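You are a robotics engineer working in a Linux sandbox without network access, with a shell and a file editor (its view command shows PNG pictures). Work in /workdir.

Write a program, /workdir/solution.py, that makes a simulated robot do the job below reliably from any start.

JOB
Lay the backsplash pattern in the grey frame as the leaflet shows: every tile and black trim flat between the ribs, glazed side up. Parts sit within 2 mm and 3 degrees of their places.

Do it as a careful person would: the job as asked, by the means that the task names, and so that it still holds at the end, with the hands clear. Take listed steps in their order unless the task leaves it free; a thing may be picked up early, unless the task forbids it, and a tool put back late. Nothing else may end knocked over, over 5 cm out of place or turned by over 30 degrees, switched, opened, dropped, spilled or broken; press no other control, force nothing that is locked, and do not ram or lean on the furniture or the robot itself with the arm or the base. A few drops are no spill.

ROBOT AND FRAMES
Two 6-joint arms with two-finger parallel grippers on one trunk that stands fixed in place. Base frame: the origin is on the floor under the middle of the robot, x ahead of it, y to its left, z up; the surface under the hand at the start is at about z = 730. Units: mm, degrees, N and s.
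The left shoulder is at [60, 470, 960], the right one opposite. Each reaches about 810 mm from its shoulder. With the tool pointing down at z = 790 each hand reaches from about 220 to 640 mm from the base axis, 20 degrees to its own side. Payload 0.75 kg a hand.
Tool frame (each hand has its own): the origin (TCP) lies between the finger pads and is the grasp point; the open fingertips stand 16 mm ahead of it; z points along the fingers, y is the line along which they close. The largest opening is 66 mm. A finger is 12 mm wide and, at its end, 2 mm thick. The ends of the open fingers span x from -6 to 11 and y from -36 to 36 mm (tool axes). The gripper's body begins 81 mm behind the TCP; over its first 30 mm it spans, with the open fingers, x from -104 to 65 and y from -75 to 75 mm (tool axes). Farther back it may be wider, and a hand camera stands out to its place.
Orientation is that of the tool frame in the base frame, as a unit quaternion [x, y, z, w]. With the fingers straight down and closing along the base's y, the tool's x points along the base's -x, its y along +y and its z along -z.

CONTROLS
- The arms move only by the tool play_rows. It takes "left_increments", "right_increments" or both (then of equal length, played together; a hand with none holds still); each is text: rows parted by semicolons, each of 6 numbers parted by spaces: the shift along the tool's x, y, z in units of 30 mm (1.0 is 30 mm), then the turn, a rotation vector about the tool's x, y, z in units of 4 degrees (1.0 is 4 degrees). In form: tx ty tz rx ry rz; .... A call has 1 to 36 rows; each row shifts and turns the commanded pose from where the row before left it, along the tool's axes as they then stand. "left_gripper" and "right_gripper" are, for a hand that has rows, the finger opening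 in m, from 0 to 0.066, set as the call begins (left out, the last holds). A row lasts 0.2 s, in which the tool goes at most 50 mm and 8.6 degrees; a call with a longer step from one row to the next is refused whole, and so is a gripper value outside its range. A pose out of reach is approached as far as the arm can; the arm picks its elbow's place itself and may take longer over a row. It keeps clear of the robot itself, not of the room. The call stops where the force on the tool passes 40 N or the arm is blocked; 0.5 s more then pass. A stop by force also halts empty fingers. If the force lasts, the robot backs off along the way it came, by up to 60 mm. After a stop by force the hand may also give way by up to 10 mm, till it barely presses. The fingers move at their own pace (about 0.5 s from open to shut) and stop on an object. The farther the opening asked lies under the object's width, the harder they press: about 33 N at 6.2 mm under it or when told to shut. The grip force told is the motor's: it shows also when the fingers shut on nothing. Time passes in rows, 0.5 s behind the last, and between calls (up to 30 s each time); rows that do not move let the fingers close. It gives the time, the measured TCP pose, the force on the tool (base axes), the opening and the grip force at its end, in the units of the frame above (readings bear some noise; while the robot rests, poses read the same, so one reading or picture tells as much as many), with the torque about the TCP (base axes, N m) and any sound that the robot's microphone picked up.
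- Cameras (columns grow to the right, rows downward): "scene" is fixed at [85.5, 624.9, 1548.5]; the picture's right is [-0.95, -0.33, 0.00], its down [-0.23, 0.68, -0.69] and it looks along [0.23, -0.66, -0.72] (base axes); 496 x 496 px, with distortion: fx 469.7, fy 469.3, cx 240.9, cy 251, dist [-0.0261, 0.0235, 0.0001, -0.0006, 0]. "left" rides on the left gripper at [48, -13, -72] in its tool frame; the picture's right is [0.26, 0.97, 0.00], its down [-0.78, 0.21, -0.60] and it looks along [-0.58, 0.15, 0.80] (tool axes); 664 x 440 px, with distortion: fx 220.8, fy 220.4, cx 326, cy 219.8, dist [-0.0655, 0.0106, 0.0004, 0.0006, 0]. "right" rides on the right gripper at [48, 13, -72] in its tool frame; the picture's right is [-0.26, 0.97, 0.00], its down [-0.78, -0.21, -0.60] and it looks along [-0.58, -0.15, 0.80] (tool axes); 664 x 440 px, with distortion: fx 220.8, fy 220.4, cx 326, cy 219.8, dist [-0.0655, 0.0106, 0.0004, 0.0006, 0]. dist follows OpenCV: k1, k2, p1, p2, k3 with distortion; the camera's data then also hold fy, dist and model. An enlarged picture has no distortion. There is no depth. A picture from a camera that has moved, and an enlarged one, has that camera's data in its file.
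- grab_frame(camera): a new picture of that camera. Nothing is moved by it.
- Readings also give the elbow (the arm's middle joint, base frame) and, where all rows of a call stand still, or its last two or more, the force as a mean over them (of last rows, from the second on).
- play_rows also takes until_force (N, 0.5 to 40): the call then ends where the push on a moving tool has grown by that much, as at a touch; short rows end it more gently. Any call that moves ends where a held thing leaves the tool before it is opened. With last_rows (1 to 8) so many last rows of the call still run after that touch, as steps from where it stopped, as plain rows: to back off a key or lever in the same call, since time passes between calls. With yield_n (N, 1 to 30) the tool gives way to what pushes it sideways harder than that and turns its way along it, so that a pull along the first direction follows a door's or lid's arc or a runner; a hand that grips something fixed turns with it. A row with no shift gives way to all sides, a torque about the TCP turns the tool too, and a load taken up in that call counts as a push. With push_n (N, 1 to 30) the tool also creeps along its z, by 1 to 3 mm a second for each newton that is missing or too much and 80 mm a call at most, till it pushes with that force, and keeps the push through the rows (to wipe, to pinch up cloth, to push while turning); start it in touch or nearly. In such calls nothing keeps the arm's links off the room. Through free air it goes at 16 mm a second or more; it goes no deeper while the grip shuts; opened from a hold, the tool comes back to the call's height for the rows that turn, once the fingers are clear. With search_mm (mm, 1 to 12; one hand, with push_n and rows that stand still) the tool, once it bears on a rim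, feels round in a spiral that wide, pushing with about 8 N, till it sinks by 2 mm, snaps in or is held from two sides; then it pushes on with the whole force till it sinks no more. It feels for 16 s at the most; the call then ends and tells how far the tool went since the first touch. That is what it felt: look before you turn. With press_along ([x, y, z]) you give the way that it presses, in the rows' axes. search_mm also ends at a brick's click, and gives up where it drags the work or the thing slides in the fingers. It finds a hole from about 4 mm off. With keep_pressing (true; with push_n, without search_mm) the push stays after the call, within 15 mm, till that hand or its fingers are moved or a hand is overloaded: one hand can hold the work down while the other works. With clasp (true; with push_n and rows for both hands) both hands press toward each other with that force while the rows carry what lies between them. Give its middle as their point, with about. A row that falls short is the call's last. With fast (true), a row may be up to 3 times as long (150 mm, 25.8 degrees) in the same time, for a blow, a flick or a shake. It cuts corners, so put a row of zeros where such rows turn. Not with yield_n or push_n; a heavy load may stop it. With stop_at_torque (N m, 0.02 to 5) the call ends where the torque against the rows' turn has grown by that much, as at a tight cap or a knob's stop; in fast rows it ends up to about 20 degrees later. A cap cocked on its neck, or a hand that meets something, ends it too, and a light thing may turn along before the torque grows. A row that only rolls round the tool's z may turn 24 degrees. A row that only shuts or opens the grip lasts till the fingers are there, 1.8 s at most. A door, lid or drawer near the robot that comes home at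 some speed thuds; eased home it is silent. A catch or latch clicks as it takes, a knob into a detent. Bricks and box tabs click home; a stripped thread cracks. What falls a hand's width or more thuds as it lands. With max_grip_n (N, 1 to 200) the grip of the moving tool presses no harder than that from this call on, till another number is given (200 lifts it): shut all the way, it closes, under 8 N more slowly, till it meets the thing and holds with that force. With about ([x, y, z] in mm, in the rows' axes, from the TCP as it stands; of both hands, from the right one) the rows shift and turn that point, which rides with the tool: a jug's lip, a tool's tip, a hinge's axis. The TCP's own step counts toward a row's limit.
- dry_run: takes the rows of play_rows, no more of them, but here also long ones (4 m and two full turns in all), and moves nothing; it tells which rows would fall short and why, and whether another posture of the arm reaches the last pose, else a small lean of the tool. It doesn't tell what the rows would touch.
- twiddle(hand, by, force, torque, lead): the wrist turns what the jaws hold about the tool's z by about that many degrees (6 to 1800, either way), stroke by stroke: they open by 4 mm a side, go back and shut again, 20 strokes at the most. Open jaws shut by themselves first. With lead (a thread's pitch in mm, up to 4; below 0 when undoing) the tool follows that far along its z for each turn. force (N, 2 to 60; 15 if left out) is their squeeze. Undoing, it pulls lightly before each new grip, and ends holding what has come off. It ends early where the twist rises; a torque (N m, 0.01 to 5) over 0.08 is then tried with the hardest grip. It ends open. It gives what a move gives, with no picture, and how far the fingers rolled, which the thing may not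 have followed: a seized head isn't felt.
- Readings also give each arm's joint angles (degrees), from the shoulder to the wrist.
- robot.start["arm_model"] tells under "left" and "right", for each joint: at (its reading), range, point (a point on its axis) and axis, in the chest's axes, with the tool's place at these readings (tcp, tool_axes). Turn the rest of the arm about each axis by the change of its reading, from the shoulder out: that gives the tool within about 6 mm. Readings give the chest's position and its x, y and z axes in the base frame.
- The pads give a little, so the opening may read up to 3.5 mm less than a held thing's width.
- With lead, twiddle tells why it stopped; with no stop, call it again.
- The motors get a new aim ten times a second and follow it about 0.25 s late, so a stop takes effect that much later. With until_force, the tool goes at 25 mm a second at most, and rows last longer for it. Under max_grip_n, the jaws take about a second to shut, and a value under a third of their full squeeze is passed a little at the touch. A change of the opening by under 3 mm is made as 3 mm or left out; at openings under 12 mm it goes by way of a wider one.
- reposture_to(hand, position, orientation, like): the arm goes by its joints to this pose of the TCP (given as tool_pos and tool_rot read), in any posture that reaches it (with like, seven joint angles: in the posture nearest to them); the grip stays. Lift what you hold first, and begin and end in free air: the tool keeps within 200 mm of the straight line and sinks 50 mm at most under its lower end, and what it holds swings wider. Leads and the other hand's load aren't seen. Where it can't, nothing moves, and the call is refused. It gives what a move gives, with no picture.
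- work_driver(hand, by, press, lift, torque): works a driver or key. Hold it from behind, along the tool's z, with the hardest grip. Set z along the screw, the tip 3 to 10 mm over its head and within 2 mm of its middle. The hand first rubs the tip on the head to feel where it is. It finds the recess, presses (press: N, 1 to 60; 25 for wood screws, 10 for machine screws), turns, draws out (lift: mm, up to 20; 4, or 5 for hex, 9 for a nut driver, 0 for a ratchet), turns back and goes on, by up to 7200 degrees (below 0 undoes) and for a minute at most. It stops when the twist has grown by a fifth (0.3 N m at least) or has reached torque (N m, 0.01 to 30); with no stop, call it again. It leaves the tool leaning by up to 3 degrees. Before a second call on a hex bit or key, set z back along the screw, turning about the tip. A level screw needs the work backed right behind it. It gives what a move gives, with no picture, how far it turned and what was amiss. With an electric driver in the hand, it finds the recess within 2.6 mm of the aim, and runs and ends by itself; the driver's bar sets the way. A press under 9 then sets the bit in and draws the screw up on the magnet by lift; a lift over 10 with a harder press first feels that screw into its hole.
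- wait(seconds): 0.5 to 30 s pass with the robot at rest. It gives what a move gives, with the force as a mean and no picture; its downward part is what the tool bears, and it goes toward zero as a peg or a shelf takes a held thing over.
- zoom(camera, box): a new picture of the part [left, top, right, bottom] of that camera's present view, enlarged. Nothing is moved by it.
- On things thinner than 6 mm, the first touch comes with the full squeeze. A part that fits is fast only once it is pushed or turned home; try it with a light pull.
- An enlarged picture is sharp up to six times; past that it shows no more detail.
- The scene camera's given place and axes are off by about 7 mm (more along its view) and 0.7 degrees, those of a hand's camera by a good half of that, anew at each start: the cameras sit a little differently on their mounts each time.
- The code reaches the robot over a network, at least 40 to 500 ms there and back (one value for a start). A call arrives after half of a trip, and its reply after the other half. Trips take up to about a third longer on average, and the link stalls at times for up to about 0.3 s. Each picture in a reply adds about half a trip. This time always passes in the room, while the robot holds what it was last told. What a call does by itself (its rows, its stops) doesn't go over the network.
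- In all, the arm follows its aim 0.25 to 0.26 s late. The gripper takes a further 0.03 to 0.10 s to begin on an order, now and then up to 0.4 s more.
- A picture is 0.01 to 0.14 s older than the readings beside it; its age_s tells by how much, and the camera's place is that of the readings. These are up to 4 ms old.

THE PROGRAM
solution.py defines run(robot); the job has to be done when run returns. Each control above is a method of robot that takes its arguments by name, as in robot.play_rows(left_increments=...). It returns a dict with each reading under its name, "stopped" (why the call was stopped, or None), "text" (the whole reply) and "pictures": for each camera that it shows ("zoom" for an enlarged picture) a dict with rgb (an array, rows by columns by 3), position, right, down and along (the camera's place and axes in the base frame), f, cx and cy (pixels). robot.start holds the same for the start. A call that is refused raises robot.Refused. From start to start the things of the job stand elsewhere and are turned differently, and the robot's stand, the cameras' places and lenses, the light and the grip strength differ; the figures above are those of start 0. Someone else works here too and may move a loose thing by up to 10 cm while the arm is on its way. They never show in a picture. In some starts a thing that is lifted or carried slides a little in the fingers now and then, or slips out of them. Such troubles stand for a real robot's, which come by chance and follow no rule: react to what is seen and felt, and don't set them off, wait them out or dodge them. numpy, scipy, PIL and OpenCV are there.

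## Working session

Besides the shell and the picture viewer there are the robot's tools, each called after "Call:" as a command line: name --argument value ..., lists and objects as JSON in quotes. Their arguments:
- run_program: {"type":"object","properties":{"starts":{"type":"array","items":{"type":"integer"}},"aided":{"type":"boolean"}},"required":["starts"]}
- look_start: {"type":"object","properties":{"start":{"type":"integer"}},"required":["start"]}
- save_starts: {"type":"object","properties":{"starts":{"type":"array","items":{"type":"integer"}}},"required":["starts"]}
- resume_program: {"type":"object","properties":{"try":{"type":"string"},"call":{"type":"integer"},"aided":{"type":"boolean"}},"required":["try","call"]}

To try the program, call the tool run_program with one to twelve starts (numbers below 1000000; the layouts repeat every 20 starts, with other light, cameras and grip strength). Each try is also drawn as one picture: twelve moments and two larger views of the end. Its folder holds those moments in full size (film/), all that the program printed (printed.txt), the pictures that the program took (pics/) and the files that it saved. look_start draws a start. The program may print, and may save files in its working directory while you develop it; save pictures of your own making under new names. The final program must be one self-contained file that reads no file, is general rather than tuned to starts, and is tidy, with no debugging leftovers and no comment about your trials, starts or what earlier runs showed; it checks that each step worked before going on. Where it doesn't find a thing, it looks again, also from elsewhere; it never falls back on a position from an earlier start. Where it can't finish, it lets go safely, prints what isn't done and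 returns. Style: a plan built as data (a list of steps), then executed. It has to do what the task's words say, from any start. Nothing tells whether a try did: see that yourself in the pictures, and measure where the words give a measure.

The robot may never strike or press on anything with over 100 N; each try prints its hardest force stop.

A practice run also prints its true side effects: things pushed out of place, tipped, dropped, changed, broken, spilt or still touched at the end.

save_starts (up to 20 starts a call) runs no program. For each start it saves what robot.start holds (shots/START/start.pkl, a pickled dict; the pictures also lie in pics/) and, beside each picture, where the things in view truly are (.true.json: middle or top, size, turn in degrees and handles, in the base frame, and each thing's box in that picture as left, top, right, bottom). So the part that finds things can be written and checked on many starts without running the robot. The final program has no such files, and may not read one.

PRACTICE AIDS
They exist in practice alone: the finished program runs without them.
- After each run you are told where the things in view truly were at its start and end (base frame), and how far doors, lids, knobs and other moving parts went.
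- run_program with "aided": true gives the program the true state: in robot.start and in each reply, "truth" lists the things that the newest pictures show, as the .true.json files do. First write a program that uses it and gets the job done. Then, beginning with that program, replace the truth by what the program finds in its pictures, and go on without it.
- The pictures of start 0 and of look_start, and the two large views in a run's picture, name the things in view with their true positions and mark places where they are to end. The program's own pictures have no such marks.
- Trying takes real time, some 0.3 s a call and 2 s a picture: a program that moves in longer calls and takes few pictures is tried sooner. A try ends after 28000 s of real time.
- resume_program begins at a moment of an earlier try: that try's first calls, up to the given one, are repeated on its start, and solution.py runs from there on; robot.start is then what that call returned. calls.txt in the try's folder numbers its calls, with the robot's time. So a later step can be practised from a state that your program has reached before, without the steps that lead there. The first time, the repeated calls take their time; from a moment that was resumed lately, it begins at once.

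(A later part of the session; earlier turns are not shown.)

Call:
run_program --starts '[0,2,3,5,7,9,12,13,17,18]' --aided true

```text
start 0: the program ran to its end; ended at 1354 s after 977 calls; force stops 0; side effects: none; picture: runs/023_start0/film.png
truly, at the start (base frame, mm): setting frame middle [405.0, -60.0, 750.0], turned -90.0 degrees; long tile middle [355.0, 179.0, 748.0], turned 3.0 degrees; long tile middle [355.0, 345.0, 748.0], turned -2.0 degrees; long tile middle [473.0, 262.0, 748.0], turned 0.0 degrees; long tile middle [237.0, 179.0, 748.0], turned 2.0 degrees; square tile middle [396.0, -371.0, 748.0], turned -119.0 degrees; long tile middle [355.0, 262.0, 748.0], turned 3.0 degrees; long tile middle [473.0, 179.0, 748.0], turned -2.0 degrees; long tile middle [237.0, 262.0, 748.0], turned 0.0 degrees; long tile middle [473.0, 345.0, 748.0], turned 2.0 degrees; square tile middle [315.0, -465.0, 748.0], turned -93.0 degrees; square tile middle [235.0, -385.0, 748.0], turned -87.0 degrees; square tile middle [395.0, -465.0, 748.0], turned -92.0 degrees; square tile middle [485.0, -373.0, 748.0], turned 118.0 degrees; square tile middle [235.0, -465.0, 748.0], turned -88.0 degrees; square tile middle [475.0, -465.0, 748.0], turned -93.0 degrees
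truly, at the end (base frame, mm): setting frame middle [428.0, -30.0, 750.0], turned -90.0 degrees; long tile middle [356.0, 18.0, 760.0], turned -90.0 degrees; long tile middle [380.0, -54.0, 760.0], turned -180.0 degrees; long tile middle [379.0, 90.0, 760.0], turned 0.0 degrees; long tile middle [356.0, -126.0, 760.0], turned 90.0 degrees; square tile middle [404.0, -102.0, 760.0], turned 1.0 degrees; long tile middle [452.0, -78.0, 760.0], turned -90.0 degrees; long tile middle [427.0, -5.0, 760.0], turned 0.0 degrees; long tile middle [429.0, -150.0, 760.0], turned -180.0 degrees; long tile middle [452.0, 66.0, 760.0], turned -90.0 degrees; square tile middle [404.0, 42.0, 760.0], turned 0.0 degrees; square tile middle [500.0, -149.0, 760.0], turned 0.0 degrees; square tile middle [500.0, 43.0, 760.0], turned -90.0 degrees; square tile middle [499.0, 91.0, 760.0], turned -179.0 degrees; square tile middle [500.0, -53.0, 760.0], turned -180.0 degrees; square tile middle [500.0, -101.0, 760.0], turned 0.0 degrees
calls 977 s 1539

start 2: the program ran to its end; ended at 3154 s after 1743 calls; force stops 0; side effects: none; picture: runs/023_start2/film.png
truly, at the start (base frame, mm): setting frame middle [455.0, 90.0, 750.0], turned -90.0 degrees; long tile middle [405.0, 329.0, 748.0], turned 3.0 degrees; long tile middle [405.0, 495.0, 748.0], turned -2.0 degrees; long tile middle [523.0, 412.0, 748.0], turned 0.0 degrees; long tile middle [287.0, 329.0, 748.0], turned 2.0 degrees; square tile middle [445.0, -235.0, 748.0], turned -93.0 degrees; long tile middle [405.0, 412.0, 748.0], turned 3.0 degrees; long tile middle [523.0, 329.0, 748.0], turned -2.0 degrees; long tile middle [287.0, 412.0, 748.0], turned 0.0 degrees; long tile middle [537.0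, 497.0, 748.0], turned -7.0 degrees; square tile middle [365.0, -315.0, 748.0], turned -93.0 degrees; square tile middle [268.0, -226.0, 748.0], turned 174.0 degrees; square tile middle [445.0, -315.0, 748.0], turned -92.0 degrees; square tile middle [525.0, -235.0, 748.0], turned -90.0 degrees; square tile middle [285.0, -315.0, 748.0], turned -88.0 degrees; square tile middle [525.0, -315.0, 748.0], turned -93.0 degrees
truly, at the end (base frame, mm): setting frame middle [455.0, 90.0, 750.0], turned -90.0 degrees; long tile middle [383.0, 138.0, 760.0], turned -90.0 degrees; long tile middle [407.0, 66.0, 760.0], turned 0.0 degrees; long tile middle [407.0, 210.0, 760.0], turned 0.0 degrees; long tile middle [479.0, 42.0, 760.0], turned -90.0 degrees; square tile middle [431.0, 162.0, 760.0], turned 0.0 degrees; long tile middle [479.0, 186.0, 760.0], turned -90.0 degrees; long tile middle [455.0, 114.0, 760.0], turned 0.0 degrees; long tile middle [455.0, -30.0, 760.0], turned 180.0 degrees; long tile middle [495.0, 179.0, 772.0], turned -61.0 degrees; square tile middle [432.0, 18.0, 760.0], turned -90.0 degrees; square tile middle [527.0, 114.0, 760.0], turned 90.0 degrees; square tile middle [527.0, 162.0, 760.0], turned -90.0 degrees; square tile middle [527.0, -30.0, 760.0], turned -90.0 degrees; square tile middle [527.0, 66.0, 760.0], turned -91.0 degrees; square tile middle [527.0, 18.0, 760.0], turned -90.0 degrees
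calls 1743 s 2937

start 3: the program ran to its end; ended at 2286 s after 1315 calls; force stops 0; side effects: none; picture: runs/023_start3/film.png
truly, at the start (base frame, mm): setting frame middle [405.0, 40.0, 750.0], turned -90.0 degrees; long tile middle [355.0, 279.0, 748.0], turned 3.0 degrees; long tile middle [355.0, 445.0, 748.0], turned -2.0 degrees; long tile middle [473.0, 362.0, 748.0], turned 0.0 degrees; long tile middle [237.0, 279.0, 748.0], turned 2.0 degrees; square tile middle [407.0, -271.0, 748.0], turned -122.0 degrees; long tile middle [355.0, 362.0, 748.0], turned 3.0 degrees; long tile middle [473.0, 279.0, 748.0], turned -2.0 degrees; long tile middle [237.0, 362.0, 748.0], turned 0.0 degrees; long tile middle [473.0, 445.0, 748.0], turned 2.0 degrees; square tile middle [315.0, -365.0, 748.0], turned -93.0 degrees; square tile middle [235.0, -285.0, 748.0], turned -87.0 degrees; square tile middle [395.0, -365.0, 748.0], turned -92.0 degrees; square tile middle [475.0, -285.0, 748.0], turned -90.0 degrees; square tile middle [235.0, -365.0, 748.0], turned -88.0 degrees; square tile middle [475.0, -365.0, 748.0], turned -93.0 degrees
truly, at the end (base frame, mm): setting frame middle [405.0, 40.0, 750.0], turned -90.0 degrees; long tile middle [429.0, -8.0, 760.0], turned -90.0 degrees; long tile middle [357.0, 160.0, 760.0], turned 0.0 degrees; long tile middle [357.0, 16.0, 760.0], turned 0.0 degrees; long tile middle [333.0, -56.0, 760.0], turned -90.0 degrees; square tile middle [381.0, 112.0, 760.0], turned -90.0 degrees; long tile middle [333.0, 88.0, 760.0], turned -90.0 degrees; long tile middle [405.0, 64.0, 760.0], turned 0.0 degrees; long tile middle [405.0, -80.0, 760.0], turned 180.0 degrees; long tile middle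 [429.0, 136.0, 760.0], turned -90.0 degrees; square tile middle [381.0, -32.0, 760.0], turned 0.0 degrees; square tile middle [477.0, 16.0, 760.0], turned -180.0 degrees; square tile middle [477.0, -32.0, 760.0], turned -90.0 degrees; square tile middle [477.0, 160.0, 760.0], turned 89.0 degrees; square tile middle [477.0, -80.0, 760.0], turned 0.0 degrees; square tile middle [477.0, 112.0, 760.0], turned 0.0 degrees
calls 1315 s 2303

start 5: the program ran to its end; ended at 3284 s after 2182 calls; force stops 4, the hardest at 48 N; side effects: none; picture: runs/023_start5/film.png
truly, at the start (base frame, mm): setting frame middle [455.0, 40.0, 750.0], turned -90.0 degrees; long tile middle [405.0, 279.0, 748.0], turned 3.0 degrees; long tile middle [405.0, 445.0, 748.0], turned -2.0 degrees; long tile middle [523.0, 362.0, 748.0], turned 0.0 degrees; long tile middle [306.0, 274.0, 748.0], turned 88.0 degrees; square tile middle [445.0, -285.0, 748.0], turned -93.0 degrees; long tile middle [405.0, 362.0, 748.0], turned 3.0 degrees; long tile middle [523.0, 279.0, 748.0], turned -2.0 degrees; long tile middle [285.0, 376.0, 748.0], turned 177.0 degrees; long tile middle [523.0, 445.0, 748.0], turned 2.0 degrees; square tile middle [365.0, -365.0, 748.0], turned -93.0 degrees; square tile middle [289.0, -275.0, 748.0], turned 176.0 degrees; square tile middle [445.0, -365.0, 748.0], turned -92.0 degrees; square tile middle [540.0, -277.0, 748.0], turned -132.0 degrees; square tile middle [285.0, -365.0, 748.0], turned -88.0 degrees; square tile middle [525.0, -365.0, 748.0], turned -93.0 degrees
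truly, at the end (base frame, mm): setting frame middle [458.0, 36.0, 750.0], turned -91.0 degrees; long tile middle [387.0, 85.0, 760.0], turned -91.0 degrees; long tile middle [410.0, 13.0, 760.0], turned 0.0 degrees; long tile middle [412.0, 156.0, 760.0], turned -1.0 degrees; long tile middle [385.0, -59.0, 760.0], turned 89.0 degrees; square tile middle [435.0, 108.0, 760.0], turned -1.0 degrees; long tile middle [482.0, -12.0, 760.0], turned -90.0 degrees; long tile middle [459.0, 61.0, 760.0], turned 0.0 degrees; long tile middle [457.0, -84.0, 760.0], turned 0.0 degrees; long tile middle [484.0, 132.0, 760.0], turned -91.0 degrees; square tile middle [433.0, -36.0, 760.0], turned -90.0 degrees; square tile middle [530.0, 60.0, 760.0], turned 180.0 degrees; square tile middle [531.0, 107.0, 760.0], turned -91.0 degrees; square tile middle [530.0, 12.0, 760.0], turned 180.0 degrees; square tile middle [529.0, -84.0, 760.0], turned -91.0 degrees; square tile middle [529.0, -36.0, 760.0], turned -90.0 degrees
calls 2182 s 3856

start 7: the program ran to its end; ended at 2784 s after 1906 calls; force stops 0; side effects: none; picture: runs/023_start7/film.png
truly, at the start (base frame, mm): setting frame middle [555.0, 90.0, 750.0], turned -90.0 degrees; long tile middle [505.0, 329.0, 748.0], turned 3.0 degrees; long tile middle [505.0, 495.0, 748.0], turned -2.0 degrees; long tile middle [623.0, 412.0, 748.0], turned 0.0 degrees; long tile middle [387.0, 329.0, 748.0], turned 2.0 degrees; square tile middle [545.0, -235.0, 748.0], turned -93.0 degrees; long tile middle [505.0, 412.0, 748.0], turned 3.0 degrees; long tile middle [623.0, 329.0, 748.0], turned -2.0 degrees; long tile middle [387.0, 412.0, 748.0], turned 0.0 degrees; long tile middle [623.0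, 495.0, 748.0], turned 2.0 degrees; square tile middle [465.0, -315.0, 748.0], turned -93.0 degrees; square tile middle [370.0, -230.0, 748.0], turned -27.0 degrees; square tile middle [545.0, -315.0, 748.0], turned -92.0 degrees; square tile middle [625.0, -235.0, 748.0], turned -90.0 degrees; square tile middle [385.0, -315.0, 748.0], turned -88.0 degrees; square tile middle [625.0, -315.0, 748.0], turned -93.0 degrees
truly, at the end (base frame, mm): setting frame middle [555.0, 90.0, 750.0], turned -90.0 degrees; long tile middle [579.0, 186.0, 760.0], turned -90.0 degrees; long tile middle [555.0, -30.0, 760.0], turned 180.0 degrees; long tile middle [507.0, 66.0, 760.0], turned 0.0 degrees; long tile middle [483.0, -5.0, 760.0], turned -90.0 degrees; square tile middle [531.0, 18.0, 760.0], turned -90.0 degrees; long tile middle [483.0, 138.0, 760.0], turned -90.0 degrees; long tile middle [555.0, 114.0, 760.0], turned 0.0 degrees; long tile middle [507.0, 210.0, 760.0], turned 0.0 degrees; long tile middle [579.0, 42.0, 760.0], turned -90.0 degrees; square tile middle [531.0, 162.0, 760.0], turned 0.0 degrees; square tile middle [627.0, 211.0, 760.0], turned 0.0 degrees; square tile middle [627.0, 162.0, 760.0], turned -90.0 degrees; square tile middle [627.0, -29.0, 760.0], turned -90.0 degrees; square tile middle [627.0, 114.0, 760.0], turned -90.0 degrees; square tile middle [559.0, -147.0, 760.0], turned -90.0 degrees
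calls 1906 s 2794

start 9: the program ran to its end; ended at 1737 s after 1184 calls; force stops 0; side effects: none; picture: runs/023_start9/film.png
truly, at the start (base frame, mm): setting frame middle [505.0, 40.0, 750.0], turned -90.0 degrees; long tile middle [455.0, 279.0, 748.0], turned 3.0 degrees; long tile middle [455.0, 445.0, 748.0], turned -2.0 degrees; long tile middle [573.0, 362.0, 748.0], turned 0.0 degrees; long tile middle [337.0, 279.0, 748.0], turned 2.0 degrees; square tile middle [495.0, -285.0, 748.0], turned -93.0 degrees; long tile middle [455.0, 362.0, 748.0], turned 3.0 degrees; long tile middle [589.0, 280.0, 748.0], turned -167.0 degrees; long tile middle [337.0, 362.0, 748.0], turned 0.0 degrees; long tile middle [581.0, 442.0, 748.0], turned -33.0 degrees; square tile middle [415.0, -365.0, 748.0], turned -93.0 degrees; square tile middle [335.0, -285.0, 748.0], turned -87.0 degrees; square tile middle [495.0, -365.0, 748.0], turned -92.0 degrees; square tile middle [575.0, -285.0, 748.0], turned -90.0 degrees; square tile middle [335.0, -365.0, 748.0], turned -88.0 degrees; square tile middle [575.0, -365.0, 748.0], turned -93.0 degrees
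truly, at the end (base frame, mm): setting frame middle [505.0, 40.0, 750.0], turned -90.0 degrees; long tile middle [529.0, 136.0, 760.0], turned -90.0 degrees; long tile middle [457.0, 160.0, 760.0], turned 0.0 degrees; long tile middle [505.0, 64.0, 760.0], turned 0.0 degrees; long tile middle [433.0, -55.0, 760.0], turned -90.0 degrees; square tile middle [481.0, 112.0, 760.0], turned 0.0 degrees; long tile middle [433.0, 88.0, 760.0], turned -90.0 degrees; long tile middle [457.0, 16.0, 760.0], turned 180.0 degrees; long tile middle [505.0, -80.0, 760.0], turned 180.0 degrees; long tile middle [529.0, -8.0, 760.0], turned -90.0 degrees; square tile middle [481.0, -32.0, 760.0], turned 0.0 degrees; square tile middle [577.0, 64.0, 760.0], turned -90.0 degrees; square tile middle [577.0, 112.0, 760.0], turned -90.0 degrees; square tile middle [577.0, 17.0, 760.0], turned -90.0 degrees; square tile middle [577.0, -80.0, 760.0], turned -89.0 degrees; square tile middle [577.0, -31.0, 760.0], turned -90.0 degrees
calls 1184 s 1918

start 12: the program ran to its end; ended at 1082 s after 805 calls; force stops 0; side effects: none; picture: runs/023_start12/film.png
truly, at the start (base frame, mm): setting frame middle [455.0, -10.0, 750.0], turned -90.0 degrees; long tile middle [405.0, 229.0, 748.0], turned 3.0 degrees; long tile middle [405.0, 395.0, 748.0], turned -2.0 degrees; long tile middle [523.0, 312.0, 748.0], turned 0.0 degrees; long tile middle [287.0, 229.0, 748.0], turned 2.0 degrees; square tile middle [451.0, -329.0, 748.0], turned -106.0 degrees; long tile middle [405.0, 312.0, 748.0], turned 3.0 degrees; long tile middle [537.0, 221.0, 748.0], turned -159.0 degrees; long tile middle [287.0, 312.0, 748.0], turned 0.0 degrees; long tile middle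 [523.0, 395.0, 748.0], turned 2.0 degrees; square tile middle [365.0, -415.0, 748.0], turned -93.0 degrees; square tile middle [277.0, -351.0, 748.0], turned -99.0 degrees; square tile middle [445.0, -415.0, 748.0], turned -92.0 degrees; square tile middle [543.0, -344.0, 748.0], turned 177.0 degrees; square tile middle [285.0, -415.0, 748.0], turned -88.0 degrees; square tile middle [533.0, -425.0, 748.0], turned -158.0 degrees
truly, at the end (base frame, mm): setting frame middle [455.0, -10.0, 750.0], turned -90.0 degrees; long tile middle [383.0, 39.0, 760.0], turned -90.0 degrees; long tile middle [407.0, 110.0, 760.0], turned 0.0 degrees; long tile middle [455.0, 15.0, 760.0], turned 0.0 degrees; long tile middle [383.0, -106.0, 760.0], turned -90.0 degrees; square tile middle [431.0, 62.0, 760.0], turned 0.0 degrees; long tile middle [478.0, -57.0, 760.0], turned -90.0 degrees; long tile middle [455.0, -129.0, 760.0], turned 0.0 degrees; long tile middle [407.0, -34.0, 760.0], turned 180.0 degrees; long tile middle [479.0, 87.0, 760.0], turned -91.0 degrees; square tile middle [431.0, -81.0, 760.0], turned 0.0 degrees; square tile middle [526.0, -33.0, 760.0], turned 180.0 degrees; square tile middle [527.0, -81.0, 760.0], turned -90.0 degrees; square tile middle [527.0, 14.0, 760.0], turned 180.0 degrees; square tile middle [526.0, -129.0, 760.0], turned 0.0 degrees; square tile middle [527.0, 63.0, 760.0], turned 180.0 degrees
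calls 805 s 1301

start 13: the program ran to its end; ended at 1696 s after 1001 calls; force stops 0; side effects: none; picture: runs/023_start13/film.png
truly, at the start (base frame, mm): setting frame middle [555.0, 40.0, 750.0], turned -90.0 degrees; long tile middle [505.0, 279.0, 748.0], turned 3.0 degrees; long tile middle [505.0, 445.0, 748.0], turned -2.0 degrees; long tile middle [623.0, 362.0, 748.0], turned 0.0 degrees; long tile middle [387.0, 279.0, 748.0], turned 2.0 degrees; square tile middle [545.0, -285.0, 748.0], turned -93.0 degrees; long tile middle [505.0, 362.0, 748.0], turned 3.0 degrees; long tile middle [623.0, 279.0, 748.0], turned -2.0 degrees; long tile middle [387.0, 362.0, 748.0], turned 0.0 degrees; long tile middle [605.0, 452.0, 748.0], turned -71.0 degrees; square tile middle [464.0, -378.0, 748.0], turned -155.0 degrees; square tile middle [385.0, -285.0, 748.0], turned -87.0 degrees; square tile middle [545.0, -365.0, 748.0], turned -92.0 degrees; square tile middle [625.0, -285.0, 748.0], turned -90.0 degrees; square tile middle [385.0, -365.0, 748.0], turned -88.0 degrees; square tile middle [614.0, -383.0, 748.0], turned -72.0 degrees
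truly, at the end (base frame, mm): setting frame middle [554.0, 41.0, 750.0], turned -90.0 degrees; long tile middle [578.0, 137.0, 760.0], turned -90.0 degrees; long tile middle [554.0, 65.0, 760.0], turned 0.0 degrees; long tile middle [555.0, -79.0, 760.0], turned 180.0 degrees; long tile middle [578.0, -7.0, 760.0], turned -89.0 degrees; square tile middle [531.0, -31.0, 760.0], turned -90.0 degrees; long tile middle [482.0, 89.0, 760.0], turned -89.0 degrees; long tile middle [507.0, 17.0, 760.0], turned 0.0 degrees; long tile middle [506.0, 161.0, 760.0], turned 0.0 degrees; long tile middle [483.0, -55.0, 760.0], turned -90.0 degrees; square tile middle [530.0, 113.0, 760.0], turned -90.0 degrees; square tile middle [626.0, 161.0, 760.0], turned 0.0 degrees; square tile middle [626.0, 113.0, 760.0], turned -90.0 degrees; square tile middle [627.0, -79.0, 760.0], turned -90.0 degrees; square tile middle [626.0, 65.0, 760.0], turned 0.0 degrees; square tile middle [627.0, -31.0, 760.0], turned -90.0 degrees
calls 1001 s 1829

start 17: the program ran to its end; ended at 2346 s after 1428 calls; force stops 0; side effects: none; picture: runs/023_start17/film.png
truly, at the start (base frame, mm): setting frame middle [555.0, 40.0, 750.0], turned -90.0 degrees; long tile middle [505.0, 279.0, 748.0], turned 3.0 degrees; long tile middle [505.0, 445.0, 748.0], turned -2.0 degrees; long tile middle [623.0, 362.0, 748.0], turned 0.0 degrees; long tile middle [387.0, 279.0, 748.0], turned 2.0 degrees; square tile middle [564.0, -278.0, 748.0], turned -171.0 degrees; long tile middle [505.0, 362.0, 748.0], turned 3.0 degrees; long tile middle [623.0, 279.0, 748.0], turned -2.0 degrees; long tile middle [387.0, 362.0, 748.0], turned 0.0 degrees; long tile middle [623.0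, 445.0, 748.0], turned 2.0 degrees; square tile middle [468.0, -375.0, 748.0], turned -43.0 degrees; square tile middle [367.0, -294.0, 748.0], turned 127.0 degrees; square tile middle [545.0, -365.0, 748.0], turned -92.0 degrees; square tile middle [645.0, -278.0, 748.0], turned -98.0 degrees; square tile middle [385.0, -365.0, 748.0], turned -88.0 degrees; square tile middle [625.0, -365.0, 748.0], turned -93.0 degrees
truly, at the end (base frame, mm): setting frame middle [555.0, 40.0, 750.0], turned -90.0 degrees; long tile middle [579.0, 136.0, 760.0], turned -90.0 degrees; long tile middle [507.0, 159.0, 760.0], turned 0.0 degrees; long tile middle [507.0, 16.0, 760.0], turned 0.0 degrees; long tile middle [483.0, -56.0, 760.0], turned -90.0 degrees; square tile middle [531.0, -32.0, 760.0], turned 90.0 degrees; long tile middle [483.0, 88.0, 760.0], turned -90.0 degrees; long tile middle [555.0, 64.0, 760.0], turned 0.0 degrees; long tile middle [555.0, -80.0, 760.0], turned 180.0 degrees; long tile middle [579.0, -8.0, 760.0], turned -90.0 degrees; square tile middle [531.0, 112.0, 760.0], turned 90.0 degrees; square tile middle [626.0, 64.0, 760.0], turned -90.0 degrees; square tile middle [627.0, 112.0, 760.0], turned 90.0 degrees; square tile middle [638.0, -195.0, 759.0], turned -91.0 degrees; square tile middle [627.0, 16.0, 760.0], turned 0.0 degrees; square tile middle [627.0, -32.0, 760.0], turned -90.0 degrees
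calls 1428 s 2477

start 18: the program ran to its end; ended at 1537 s after 1031 calls; force stops 0; side effects: none; picture: runs/023_start18/film.png
truly, at the start (base frame, mm): setting frame middle [505.0, -10.0, 750.0], turned -90.0 degrees; long tile middle [455.0, 229.0, 748.0], turned 3.0 degrees; long tile middle [450.0, 382.0, 748.0], turned -2.0 degrees; long tile middle [573.0, 312.0, 748.0], turned 0.0 degrees; long tile middle [337.0, 229.0, 748.0], turned 2.0 degrees; square tile middle [495.0, -335.0, 748.0], turned -93.0 degrees; long tile middle [455.0, 312.0, 748.0], turned 3.0 degrees; long tile middle [573.0, 229.0, 748.0], turned -2.0 degrees; long tile middle [337.0, 312.0, 748.0], turned 0.0 degrees; long tile middle [573.0, 395.0, 748.0], turned 2.0 degrees; square tile middle [415.0, -415.0, 748.0], turned -93.0 degrees; square tile middle [335.0, -335.0, 748.0], turned -87.0 degrees; square tile middle [495.0, -415.0, 748.0], turned -92.0 degrees; square tile middle [557.0, -319.0, 748.0], turned -11.0 degrees; square tile middle [335.0, -415.0, 748.0], turned -88.0 degrees; square tile middle [575.0, -415.0, 748.0], turned -93.0 degrees
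truly, at the end (base frame, mm): setting frame middle [505.0, -10.0, 750.0], turned -90.0 degrees; long tile middle [433.0, 38.0, 760.0], turned -90.0 degrees; long tile middle [457.0, -34.0, 760.0], turned 180.0 degrees; long tile middle [457.0, 110.0, 760.0], turned 0.0 degrees; long tile middle [433.0, -106.0, 760.0], turned -90.0 degrees; square tile middle [481.0, 62.0, 760.0], turned 0.0 degrees; long tile middle [529.0, -58.0, 760.0], turned -90.0 degrees; long tile middle [505.0, 14.0, 760.0], turned 0.0 degrees; long tile middle [505.0, -130.0, 760.0], turned -180.0 degrees; long tile middle [529.0, 86.0, 760.0], turned -91.0 degrees; square tile middle [481.0, -82.0, 760.0], turned -90.0 degrees; square tile middle [577.0, -34.0, 760.0], turned -90.0 degrees; square tile middle [577.0, 62.0, 760.0], turned -91.0 degrees; square tile middle [577.0, 14.0, 760.0], turned 0.0 degrees; square tile middle [576.0, -131.0, 760.0], turned -90.0 degrees; square tile middle [577.0, -82.0, 760.0], turned 180.0 degrees
calls 1031 s 1694
```

```bash
cd /workdir/dev; wc -l src/*; python3 dig.py 23 2>&1 | head -300
```

```text
   17 src/00_head.py
   72 src/10_geom.py
   59 src/15_job.py
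  206 src/20_arm.py
  229 src/30_view.py
   27 src/40_world.py
  224 src/45_parts.py
  102 src/47_frame.py
  366 src/50_plan.py
  205 src/60_cell.py
  259 src/70_hand.py
   55 src/80_run.py
 1821 total
== 023_start0 ['calls 977 real s 1539 robot s 1354.4'] ['checkpoint 20 call 878']
   blue square r1c1 put_down:r@56 <drop> lay:l@79
   white square r1c2 lay:r@109 <drop> lay:r@132
   blue square r1c4 lay:r@178 <drop> lay:r@200
   green long r2c3 lay:l@272 <drop> lay:l@303
   white long r2c1 lay:l@325 <drop> lay:l@349
   green long r3c1 lay:l@405 <drop> lay:l@430
   white long r4c2 lay:l@450 <drop> lay:l@474
   green long r3c4 put_down:l@520 SLIP! <slip> put_down:l@545 <drop> put_down:l@569 lay:r@585
   right trim lay:r@778 <drop> lay:r@809 SLIP! <slip> lay:r@844 shove:r@868
   near trim put_down:r@878 lay:r@897 <drop> <<Could not lay the near trim there is no such part within reach>>
== 023_start12 ['calls 805 real s 1301 robot s 1081.7'] ['checkpoint 21 call 754']
   blue square r1c4 lay:r@119 <drop> put_down:r@143 lay:r@157
   white long r4c2 lay:l@319 <drop> lay:l@343
   green long r2c6 put_down:l@456 lay:r@475 <drop> lay:r@500
   white long r4c5 lay:l@521 <drop> lay:l@548
   left trim put_down:r@608 <drop> put_down:r@634 lay:l@650 shove:l@673
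   near trim lay:r@720 shove:r@744 <<Could not check the pattern there is no such part within reach>>
== 023_start13 ['calls 1001 real s 1829 robot s 1695.8'] ['checkpoint 21 call 984']
   blue square r1c1 put_down:r@31 lay:l@49 <the fingers did not come down beside the part> lay:l@77 SLIP! <slip> lay:l@104
   blue square r1c3 put_down:r@183 <drop> put_down:r@208 lay:l@222
   blue square r1c4 put_down:r@252 lay:l@267 <drop> lay:l@295
   white square r1c5 lay:r@344 <drop> lay:r@371
   yellow square r3c2 put_down:r@472 <drop> put_down:r@497 lay:l@513
   green long r3c1 lay:l@535 <drop> lay:l@557
   yellow square r3c5 lay:r@649 <the part is no longer where it was seen> lay:r@665
   green long r2c6 put_down:l@693 lay:r@710 <drop> lay:r@737
   left trim put_down:r@822 <drop> put_down:r@851 lay:l@867 shove:l@892
   near trim lay:l@945 shove:l@972 <<Could not check the pattern there is no such part within reach>>
== 023_start17 ['calls 1428 real s 2477 robot s 2345.8'] ['checkpoint 17 call 949']
   blue square r1c1 put_down:r@31 lay:l@47 <drop> lay:l@70
   white square r1c2 put_down:r@88 <drop> put_down:r@113 lay:l@129 <the fingers did not come down beside the part> lay:l@156
   blue square r1c3 put_down:r@201 <drop> put_down:r@228 lay:l@242
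   blue square r1c4 put_down:r@270 lay:l@285 <drop> lay:l@313 SLIP! <slip> lay:l@339
   blue square r1c6 lay:r@430 <drop> <<Could not lay the blue square tile at row 1, column 6 there is no such part within reach>>
   green long r2c3 lay:l@460 SLIP! <slip> lay:l@482
   yellow square r3c2 put_down:r@525 <drop> put_down:r@550 lay:l@566
   green long r3c1 lay:l@592 <drop> lay:l@614
   white long r2c4 lay:l@657 <drop> lay:l@679 SLIP! <slip> lay:l@700
   green long r3c4 lay:l@725 <drop> lay:l@749
   yellow square r3c5 lay:r@787 <drop> put_down:r@816 lay:r@832
   far trim lay:l@949 SLIP! <slip> lay:l@970 <drop> stand_up:l@998 <the part is not where it should be> stand_up:l@1029 <the part is not where it should be> stand_up:l@1056 <the part is not where it should be> stand_up:l@1089 <the part is not where it should be> stand_up:l@1120 <the part is not where it should be> stand_up:l@1149 <the part is not where it should be> stand_up:l@1176 <the part is not where it should be> stand_up:l@1205 <the part is not where it should be> stand_up:l@1232 <the part is not where it should be> stand_up:l@1261 <the part is not where it should be> stand_up:l@1296 <the part is not where it should be> stand_up:l@1327 <the part is not where it should be> stand_up:l@1358 <the part is not where it should be> stand_up:l@1393 <the part is not where it should be> <<Could not lay the far trim the part is not where it should be>> <<Could not lay the left trim there is no such part within reach>>
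== 023_start18 ['calls 1031 real s 1694 robot s 1536.9'] ['checkpoint 22 call 1029']
   white square r1c5 lay:r@177 <drop> put_down:r@203 lay:r@223
   white long r2c1 lay:l@306 <drop> lay:l@330
   white long r2c4 lay:l@422 <drop> lay:l@446 SLIP! <slip> lay:l@469
   green long r3c4 put_down:l@494 <drop> put_down:l@520 lay:r@538
   yellow square r3c5 lay:r@564 SLIP! <slip> lay:r@587 <drop> lay:r@609
   far trim lay:r@695 <drop> shove:r@736 shove:r@746 shove:r@756
   left trim put_down:r@770 <drop> put_down:r@796 lay:l@812 shove:l@841
   right trim lay:r@851 SLIP! <slip> lay:r@877 <drop> lay:r@901 shove:r@925
== 023_start2 ['calls 1743 real s 2937 robot s 3153.4'] ['checkpoint 19 call 1741']
   white square r1c2 put_down:r@71 <drop> lay:l@95 SLIP! <slip> lay:l@116
   blue square r1c3 put_down:r@137 lay:l@154 <drop> shove:l@177
   blue square r1c4 put_down:r@189 SLIP! <slip> put_down:r@213 lay:l@227 <drop> lay:l@254
   white square r1c5 lay:r@287 <drop> lay:r@312
   yellow square r3c2 put_down:r@414 lay:l@429 <drop> lay:l@452 SLIP! <slip> lay:l@473
   white long r2c4 lay:l@535 <drop> lay:l@722
   green long r2c6 put_down:l@797 lay:r@816 <<Could not lay the white long tile at row 4, column 5 there is no such part within reach>>
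   far trim lay:l@837 <drop> lay:l@1027 shove:l@1052
   left trim put_down:r@1068 <drop> stand_up:r@1276 <the part is not where it should be> put_down:r@1480 lay:l@1501 <the part is no longer where it was seen> lay:l@1705 shove:l@1731 <<Could not lay the right trim there is no such part within reach>> <<Could not lay the near trim there is no such part within reach>>
== 023_start3 ['calls 1315 real s 2303 robot s 2285.8'] ['checkpoint 21 call 1267']
   blue square r1c1 put_down:r@37 lay:l@51 <the fingers did not come down beside the part> lay:l@79
   white square r1c2 put_down:r@102 <drop> put_down:r@127 lay:l@141
   blue square r1c4 lay:r@190 <drop> shove:l@215
   white square r1c5 lay:r@225 <the part is no longer where it was seen> lay:r@241
   white long r2c1 lay:l@309 <drop> lay:l@331
   yellow square r3c5 lay:r@462 <drop> lay:r@487
   white long r4c5 lay:l@552 <drop> lay:l@575
   far trim lay:l@598 <the part is no longer where it was seen> put_down:r@613 lay:l@631 shove:l@656
   left trim put_down:r@666 lay:l@685 <drop> lay:l@715 shove:l@738
   right trim lay:r@748 <drop> stand_up:r@777 <the part is not where it should be> stand_up:r@809 <the part is not where it should be> stand_up:r@841 <the part is not where it should be> stand_up:r@870 <the part is not where it should be> stand_up:r@899 <the part is not where it should be> stand_up:r@928 <the part is not where it should be> stand_up:r@960 <the part is not where it should be> stand_up:r@992 <the part is not where it should be> stand_up:r@1024 <the part is not where it should be> stand_up:r@1053 <the part is not where it should be> stand_up:r@1085 <the part is not where it should be> stand_up:r@1114 <the part is not where it should be> stand_up:r@1143 <the part is not where it should be> stand_up:r@1174 <the part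 is not where it should be> stand_up:r@1203 <the part is not where it should be> <<Could not lay the right trim the part is not where it should be>>
== 023_start5 ['calls 2182 real s 3856 robot s 3284.2'] ['checkpoint 17 call 564']
   blue square r1c1 put_down:r@31 lay:l@49 <drop> lay:l@72
   blue square r1c3 put_down:r@139 lay:l@154 <the fingers did not come down beside the part> lay:l@182
   white long r2c1 lay:l@306 <drop> lay:l@328
   far trim lay:l@564 <drop> stand_up:l@616 <the part is not where it should be> stand_up:l@647 <the part is not where it should be> stand_up:l@674 <the part is not where it should be> stand_up:l@701 <the part is not where it should be> stand_up:l@732 <the part is not where it should be> stand_up:l@759 <the part is not where it should be> stand_up:l@786 <the part is not where it should be> stand_up:l@813 <the part is not where it should be> stand_up:l@842 <the part is not where it should be> stand_up:l@871 <the part is not where it should be> stand_up:l@898 <the part is not where it should be> stand_up:l@931 <the part is not where it should be> stand_up:l@964 <the part is not where it should be> stand_up:l@991 <the part is not where it should be> stand_up:l@1022 <the part is not where it should be> <<Could not lay the far trim the part is not where it should be>>
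   left trim put_down:r@1051 <drop> lay:l@1077 <the part is not where it should be> lay:l@1132 STOP! <the left arm stopped: stopped in row 13 (left hand): the fo> lay:l@1183 STOP! <the left arm stopped: stopped in row 18 (left hand): the fo> lay:l@1244 <the part is not where it should be> lay:l@1307 <the part is not where it should be> lay:l@1362 <the frame is no longer where it was seen> stand_up:l@1396 STOP! <the fingers did not come down beside the part> stand_up:l@1416 <the part is not where it should be> lay:l@1447 <the part is not where it should be> stand_up:l@1502 STOP! <the fingers did not come down beside the part> stand_up:l@1522 <the part is not where it should be> stand_up:l@1559 <the part is not where it should be> stand_up:l@1588 <the part is not where it should be> stand_up:l@1615 <the part is not where it should be> stand_up:l@1642 <the part is not where it should be> <<Could not lay the left trim the part is not where it should be>>
   right trim stand_up:l@1669 <the fingers did not come down beside the part> stand_up:l@1695 <drop> stand_up:l@1721 <the fingers did not get hold of the part> stand_up:l@1738 <the part is not where it should be> lay:r@1767 <the frame is no longer where it was seen> lay:r@1800 <the frame is no longer where it was seen> lay:r@1832 <the frame is no longer where it was seen> lay:r@1868 <the frame is no longer where it was seen> lay:r@1904 <the frame is no longer where it was seen> lay:r@1934 <the frame is no longer where it was seen> lay:r@1970 <the frame is no longer where it was seen> lay:r@2012 <the frame is no longer where it was seen> lay:r@2046 <the frame is no longer where it was seen> lay:r@2080 <the frame is no longer where it was seen> lay:r@2116 <the frame is no longer where it was seen> lay:r@2150 <the frame is no longer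 where it was seen> <<Could not lay the right trim the frame is no longer where it was seen>>
== 023_start7 ['calls 1906 real s 2794 robot s 2783.9'] ['checkpoint 17 call 733']
   blue square r1c3 put_down:r@133 lay:l@152 <drop> lay:l@175
   blue square r1c4 put_down:r@194 <the part is no longer where it was seen> put_down:r@212 lay:l@228 <drop> lay:l@251
   white square r1c5 put_down:r@282 <drop> <<Could not lay the white square tile at row 1, column 5 there is no such part within reach>>
   yellow square r3c2 put_down:r@394 lay:l@413 <drop> lay:l@436
   green long r3c4 lay:l@536 <drop> lay:l@558
   yellow square r3c5 lay:r@583 <drop> put_down:r@607 lay:l@626
   far trim lay:l@733 <drop> stand_up:l@781 <the part is not where it should be> stand_up:l@812 <the part is not where it should be> stand_up:l@841 <the part is not where it should be> stand_up:l@868 <the part is not where it should be> stand_up:l@895 <the part is not where it should be> stand_up:l@922 <the part is not where it should be> stand_up:l@949 <the part is not where it should be> stand_up:l@984 <the part is not where it should be> stand_up:l@1017 <the part is not where it should be> stand_up:l@1050 <the part is not where it should be> stand_up:l@1085 <the part is not where it should be> stand_up:l@1114 <the part is not where it should be> stand_up:l@1143 <the fingers did not come down beside the part> stand_up:l@1171 <the part is not where it should be> stand_up:l@1214 <the fingers did not come down beside the part> <<Could not lay the far trim the fingers did not come down beside the part>>
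   left trim put_down:r@1254 lay:l@1273 <drop> stand_up:l@1306 <the part is no longer where it was seen> stand_up:l@1375 <the part is no longer where it was seen> stand_up:l@1400 <the part is no longer where it was seen> stand_up:l@1425 <the part is no longer where it was seen> stand_up:l@1450 <the part is no longer where it was seen> stand_up:l@1475 <the part is no longer where it was seen> stand_up:l@1540 <the part is no longer where it was seen> stand_up:l@1565 <the part is no longer where it was seen> stand_up:l@1630 <the part is no longer where it was seen> stand_up:l@1655 <the part is no longer where it was seen> stand_up:l@1724 <the part is no longer where it was seen> stand_up:l@1749 <the part is no longer where it was seen> stand_up:l@1774 <the part is no longer where it was seen> stand_up:l@1839 <the part is no longer where it was seen> <<Could not lay the left trim the part is no longer where it was seen>>
== 023_start9 ['calls 1184 real s 1918 robot s 1736.5'] ['checkpoint 22 call 1182']
   blue square r1c1 put_down:r@46 <drop> put_down:r@71 lay:l@85
   blue square r1c3 put_down:r@173 lay:l@188 <drop> lay:l@211
   blue square r1c6 lay:r@278 <drop> lay:r@302
   green long r2c6 put_down:l@546 <drop> put_down:l@569 lay:r@585
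   far trim lay:l@640 lay:l@666 shove:r@690
   left trim put_down:r@701 <drop> put_down:r@729 lay:l@743 shove:l@766
   right trim lay:r@778 <drop> stand_up:r@813 <the part is not where it should be> stand_up:r@844 <the part is not where it should be> stand_up:r@875 <the part is not where it should be> stand_up:r@906 <the part is not where it should be> stand_up:r@939 <the part is not where it should be> stand_up:r@968 <the part is not where it should be> stand_up:r@1001 lay:r@1017 shove:r@1047
   near trim lay:l@1059 <drop> lay:l@1090 shove:l@1116
```

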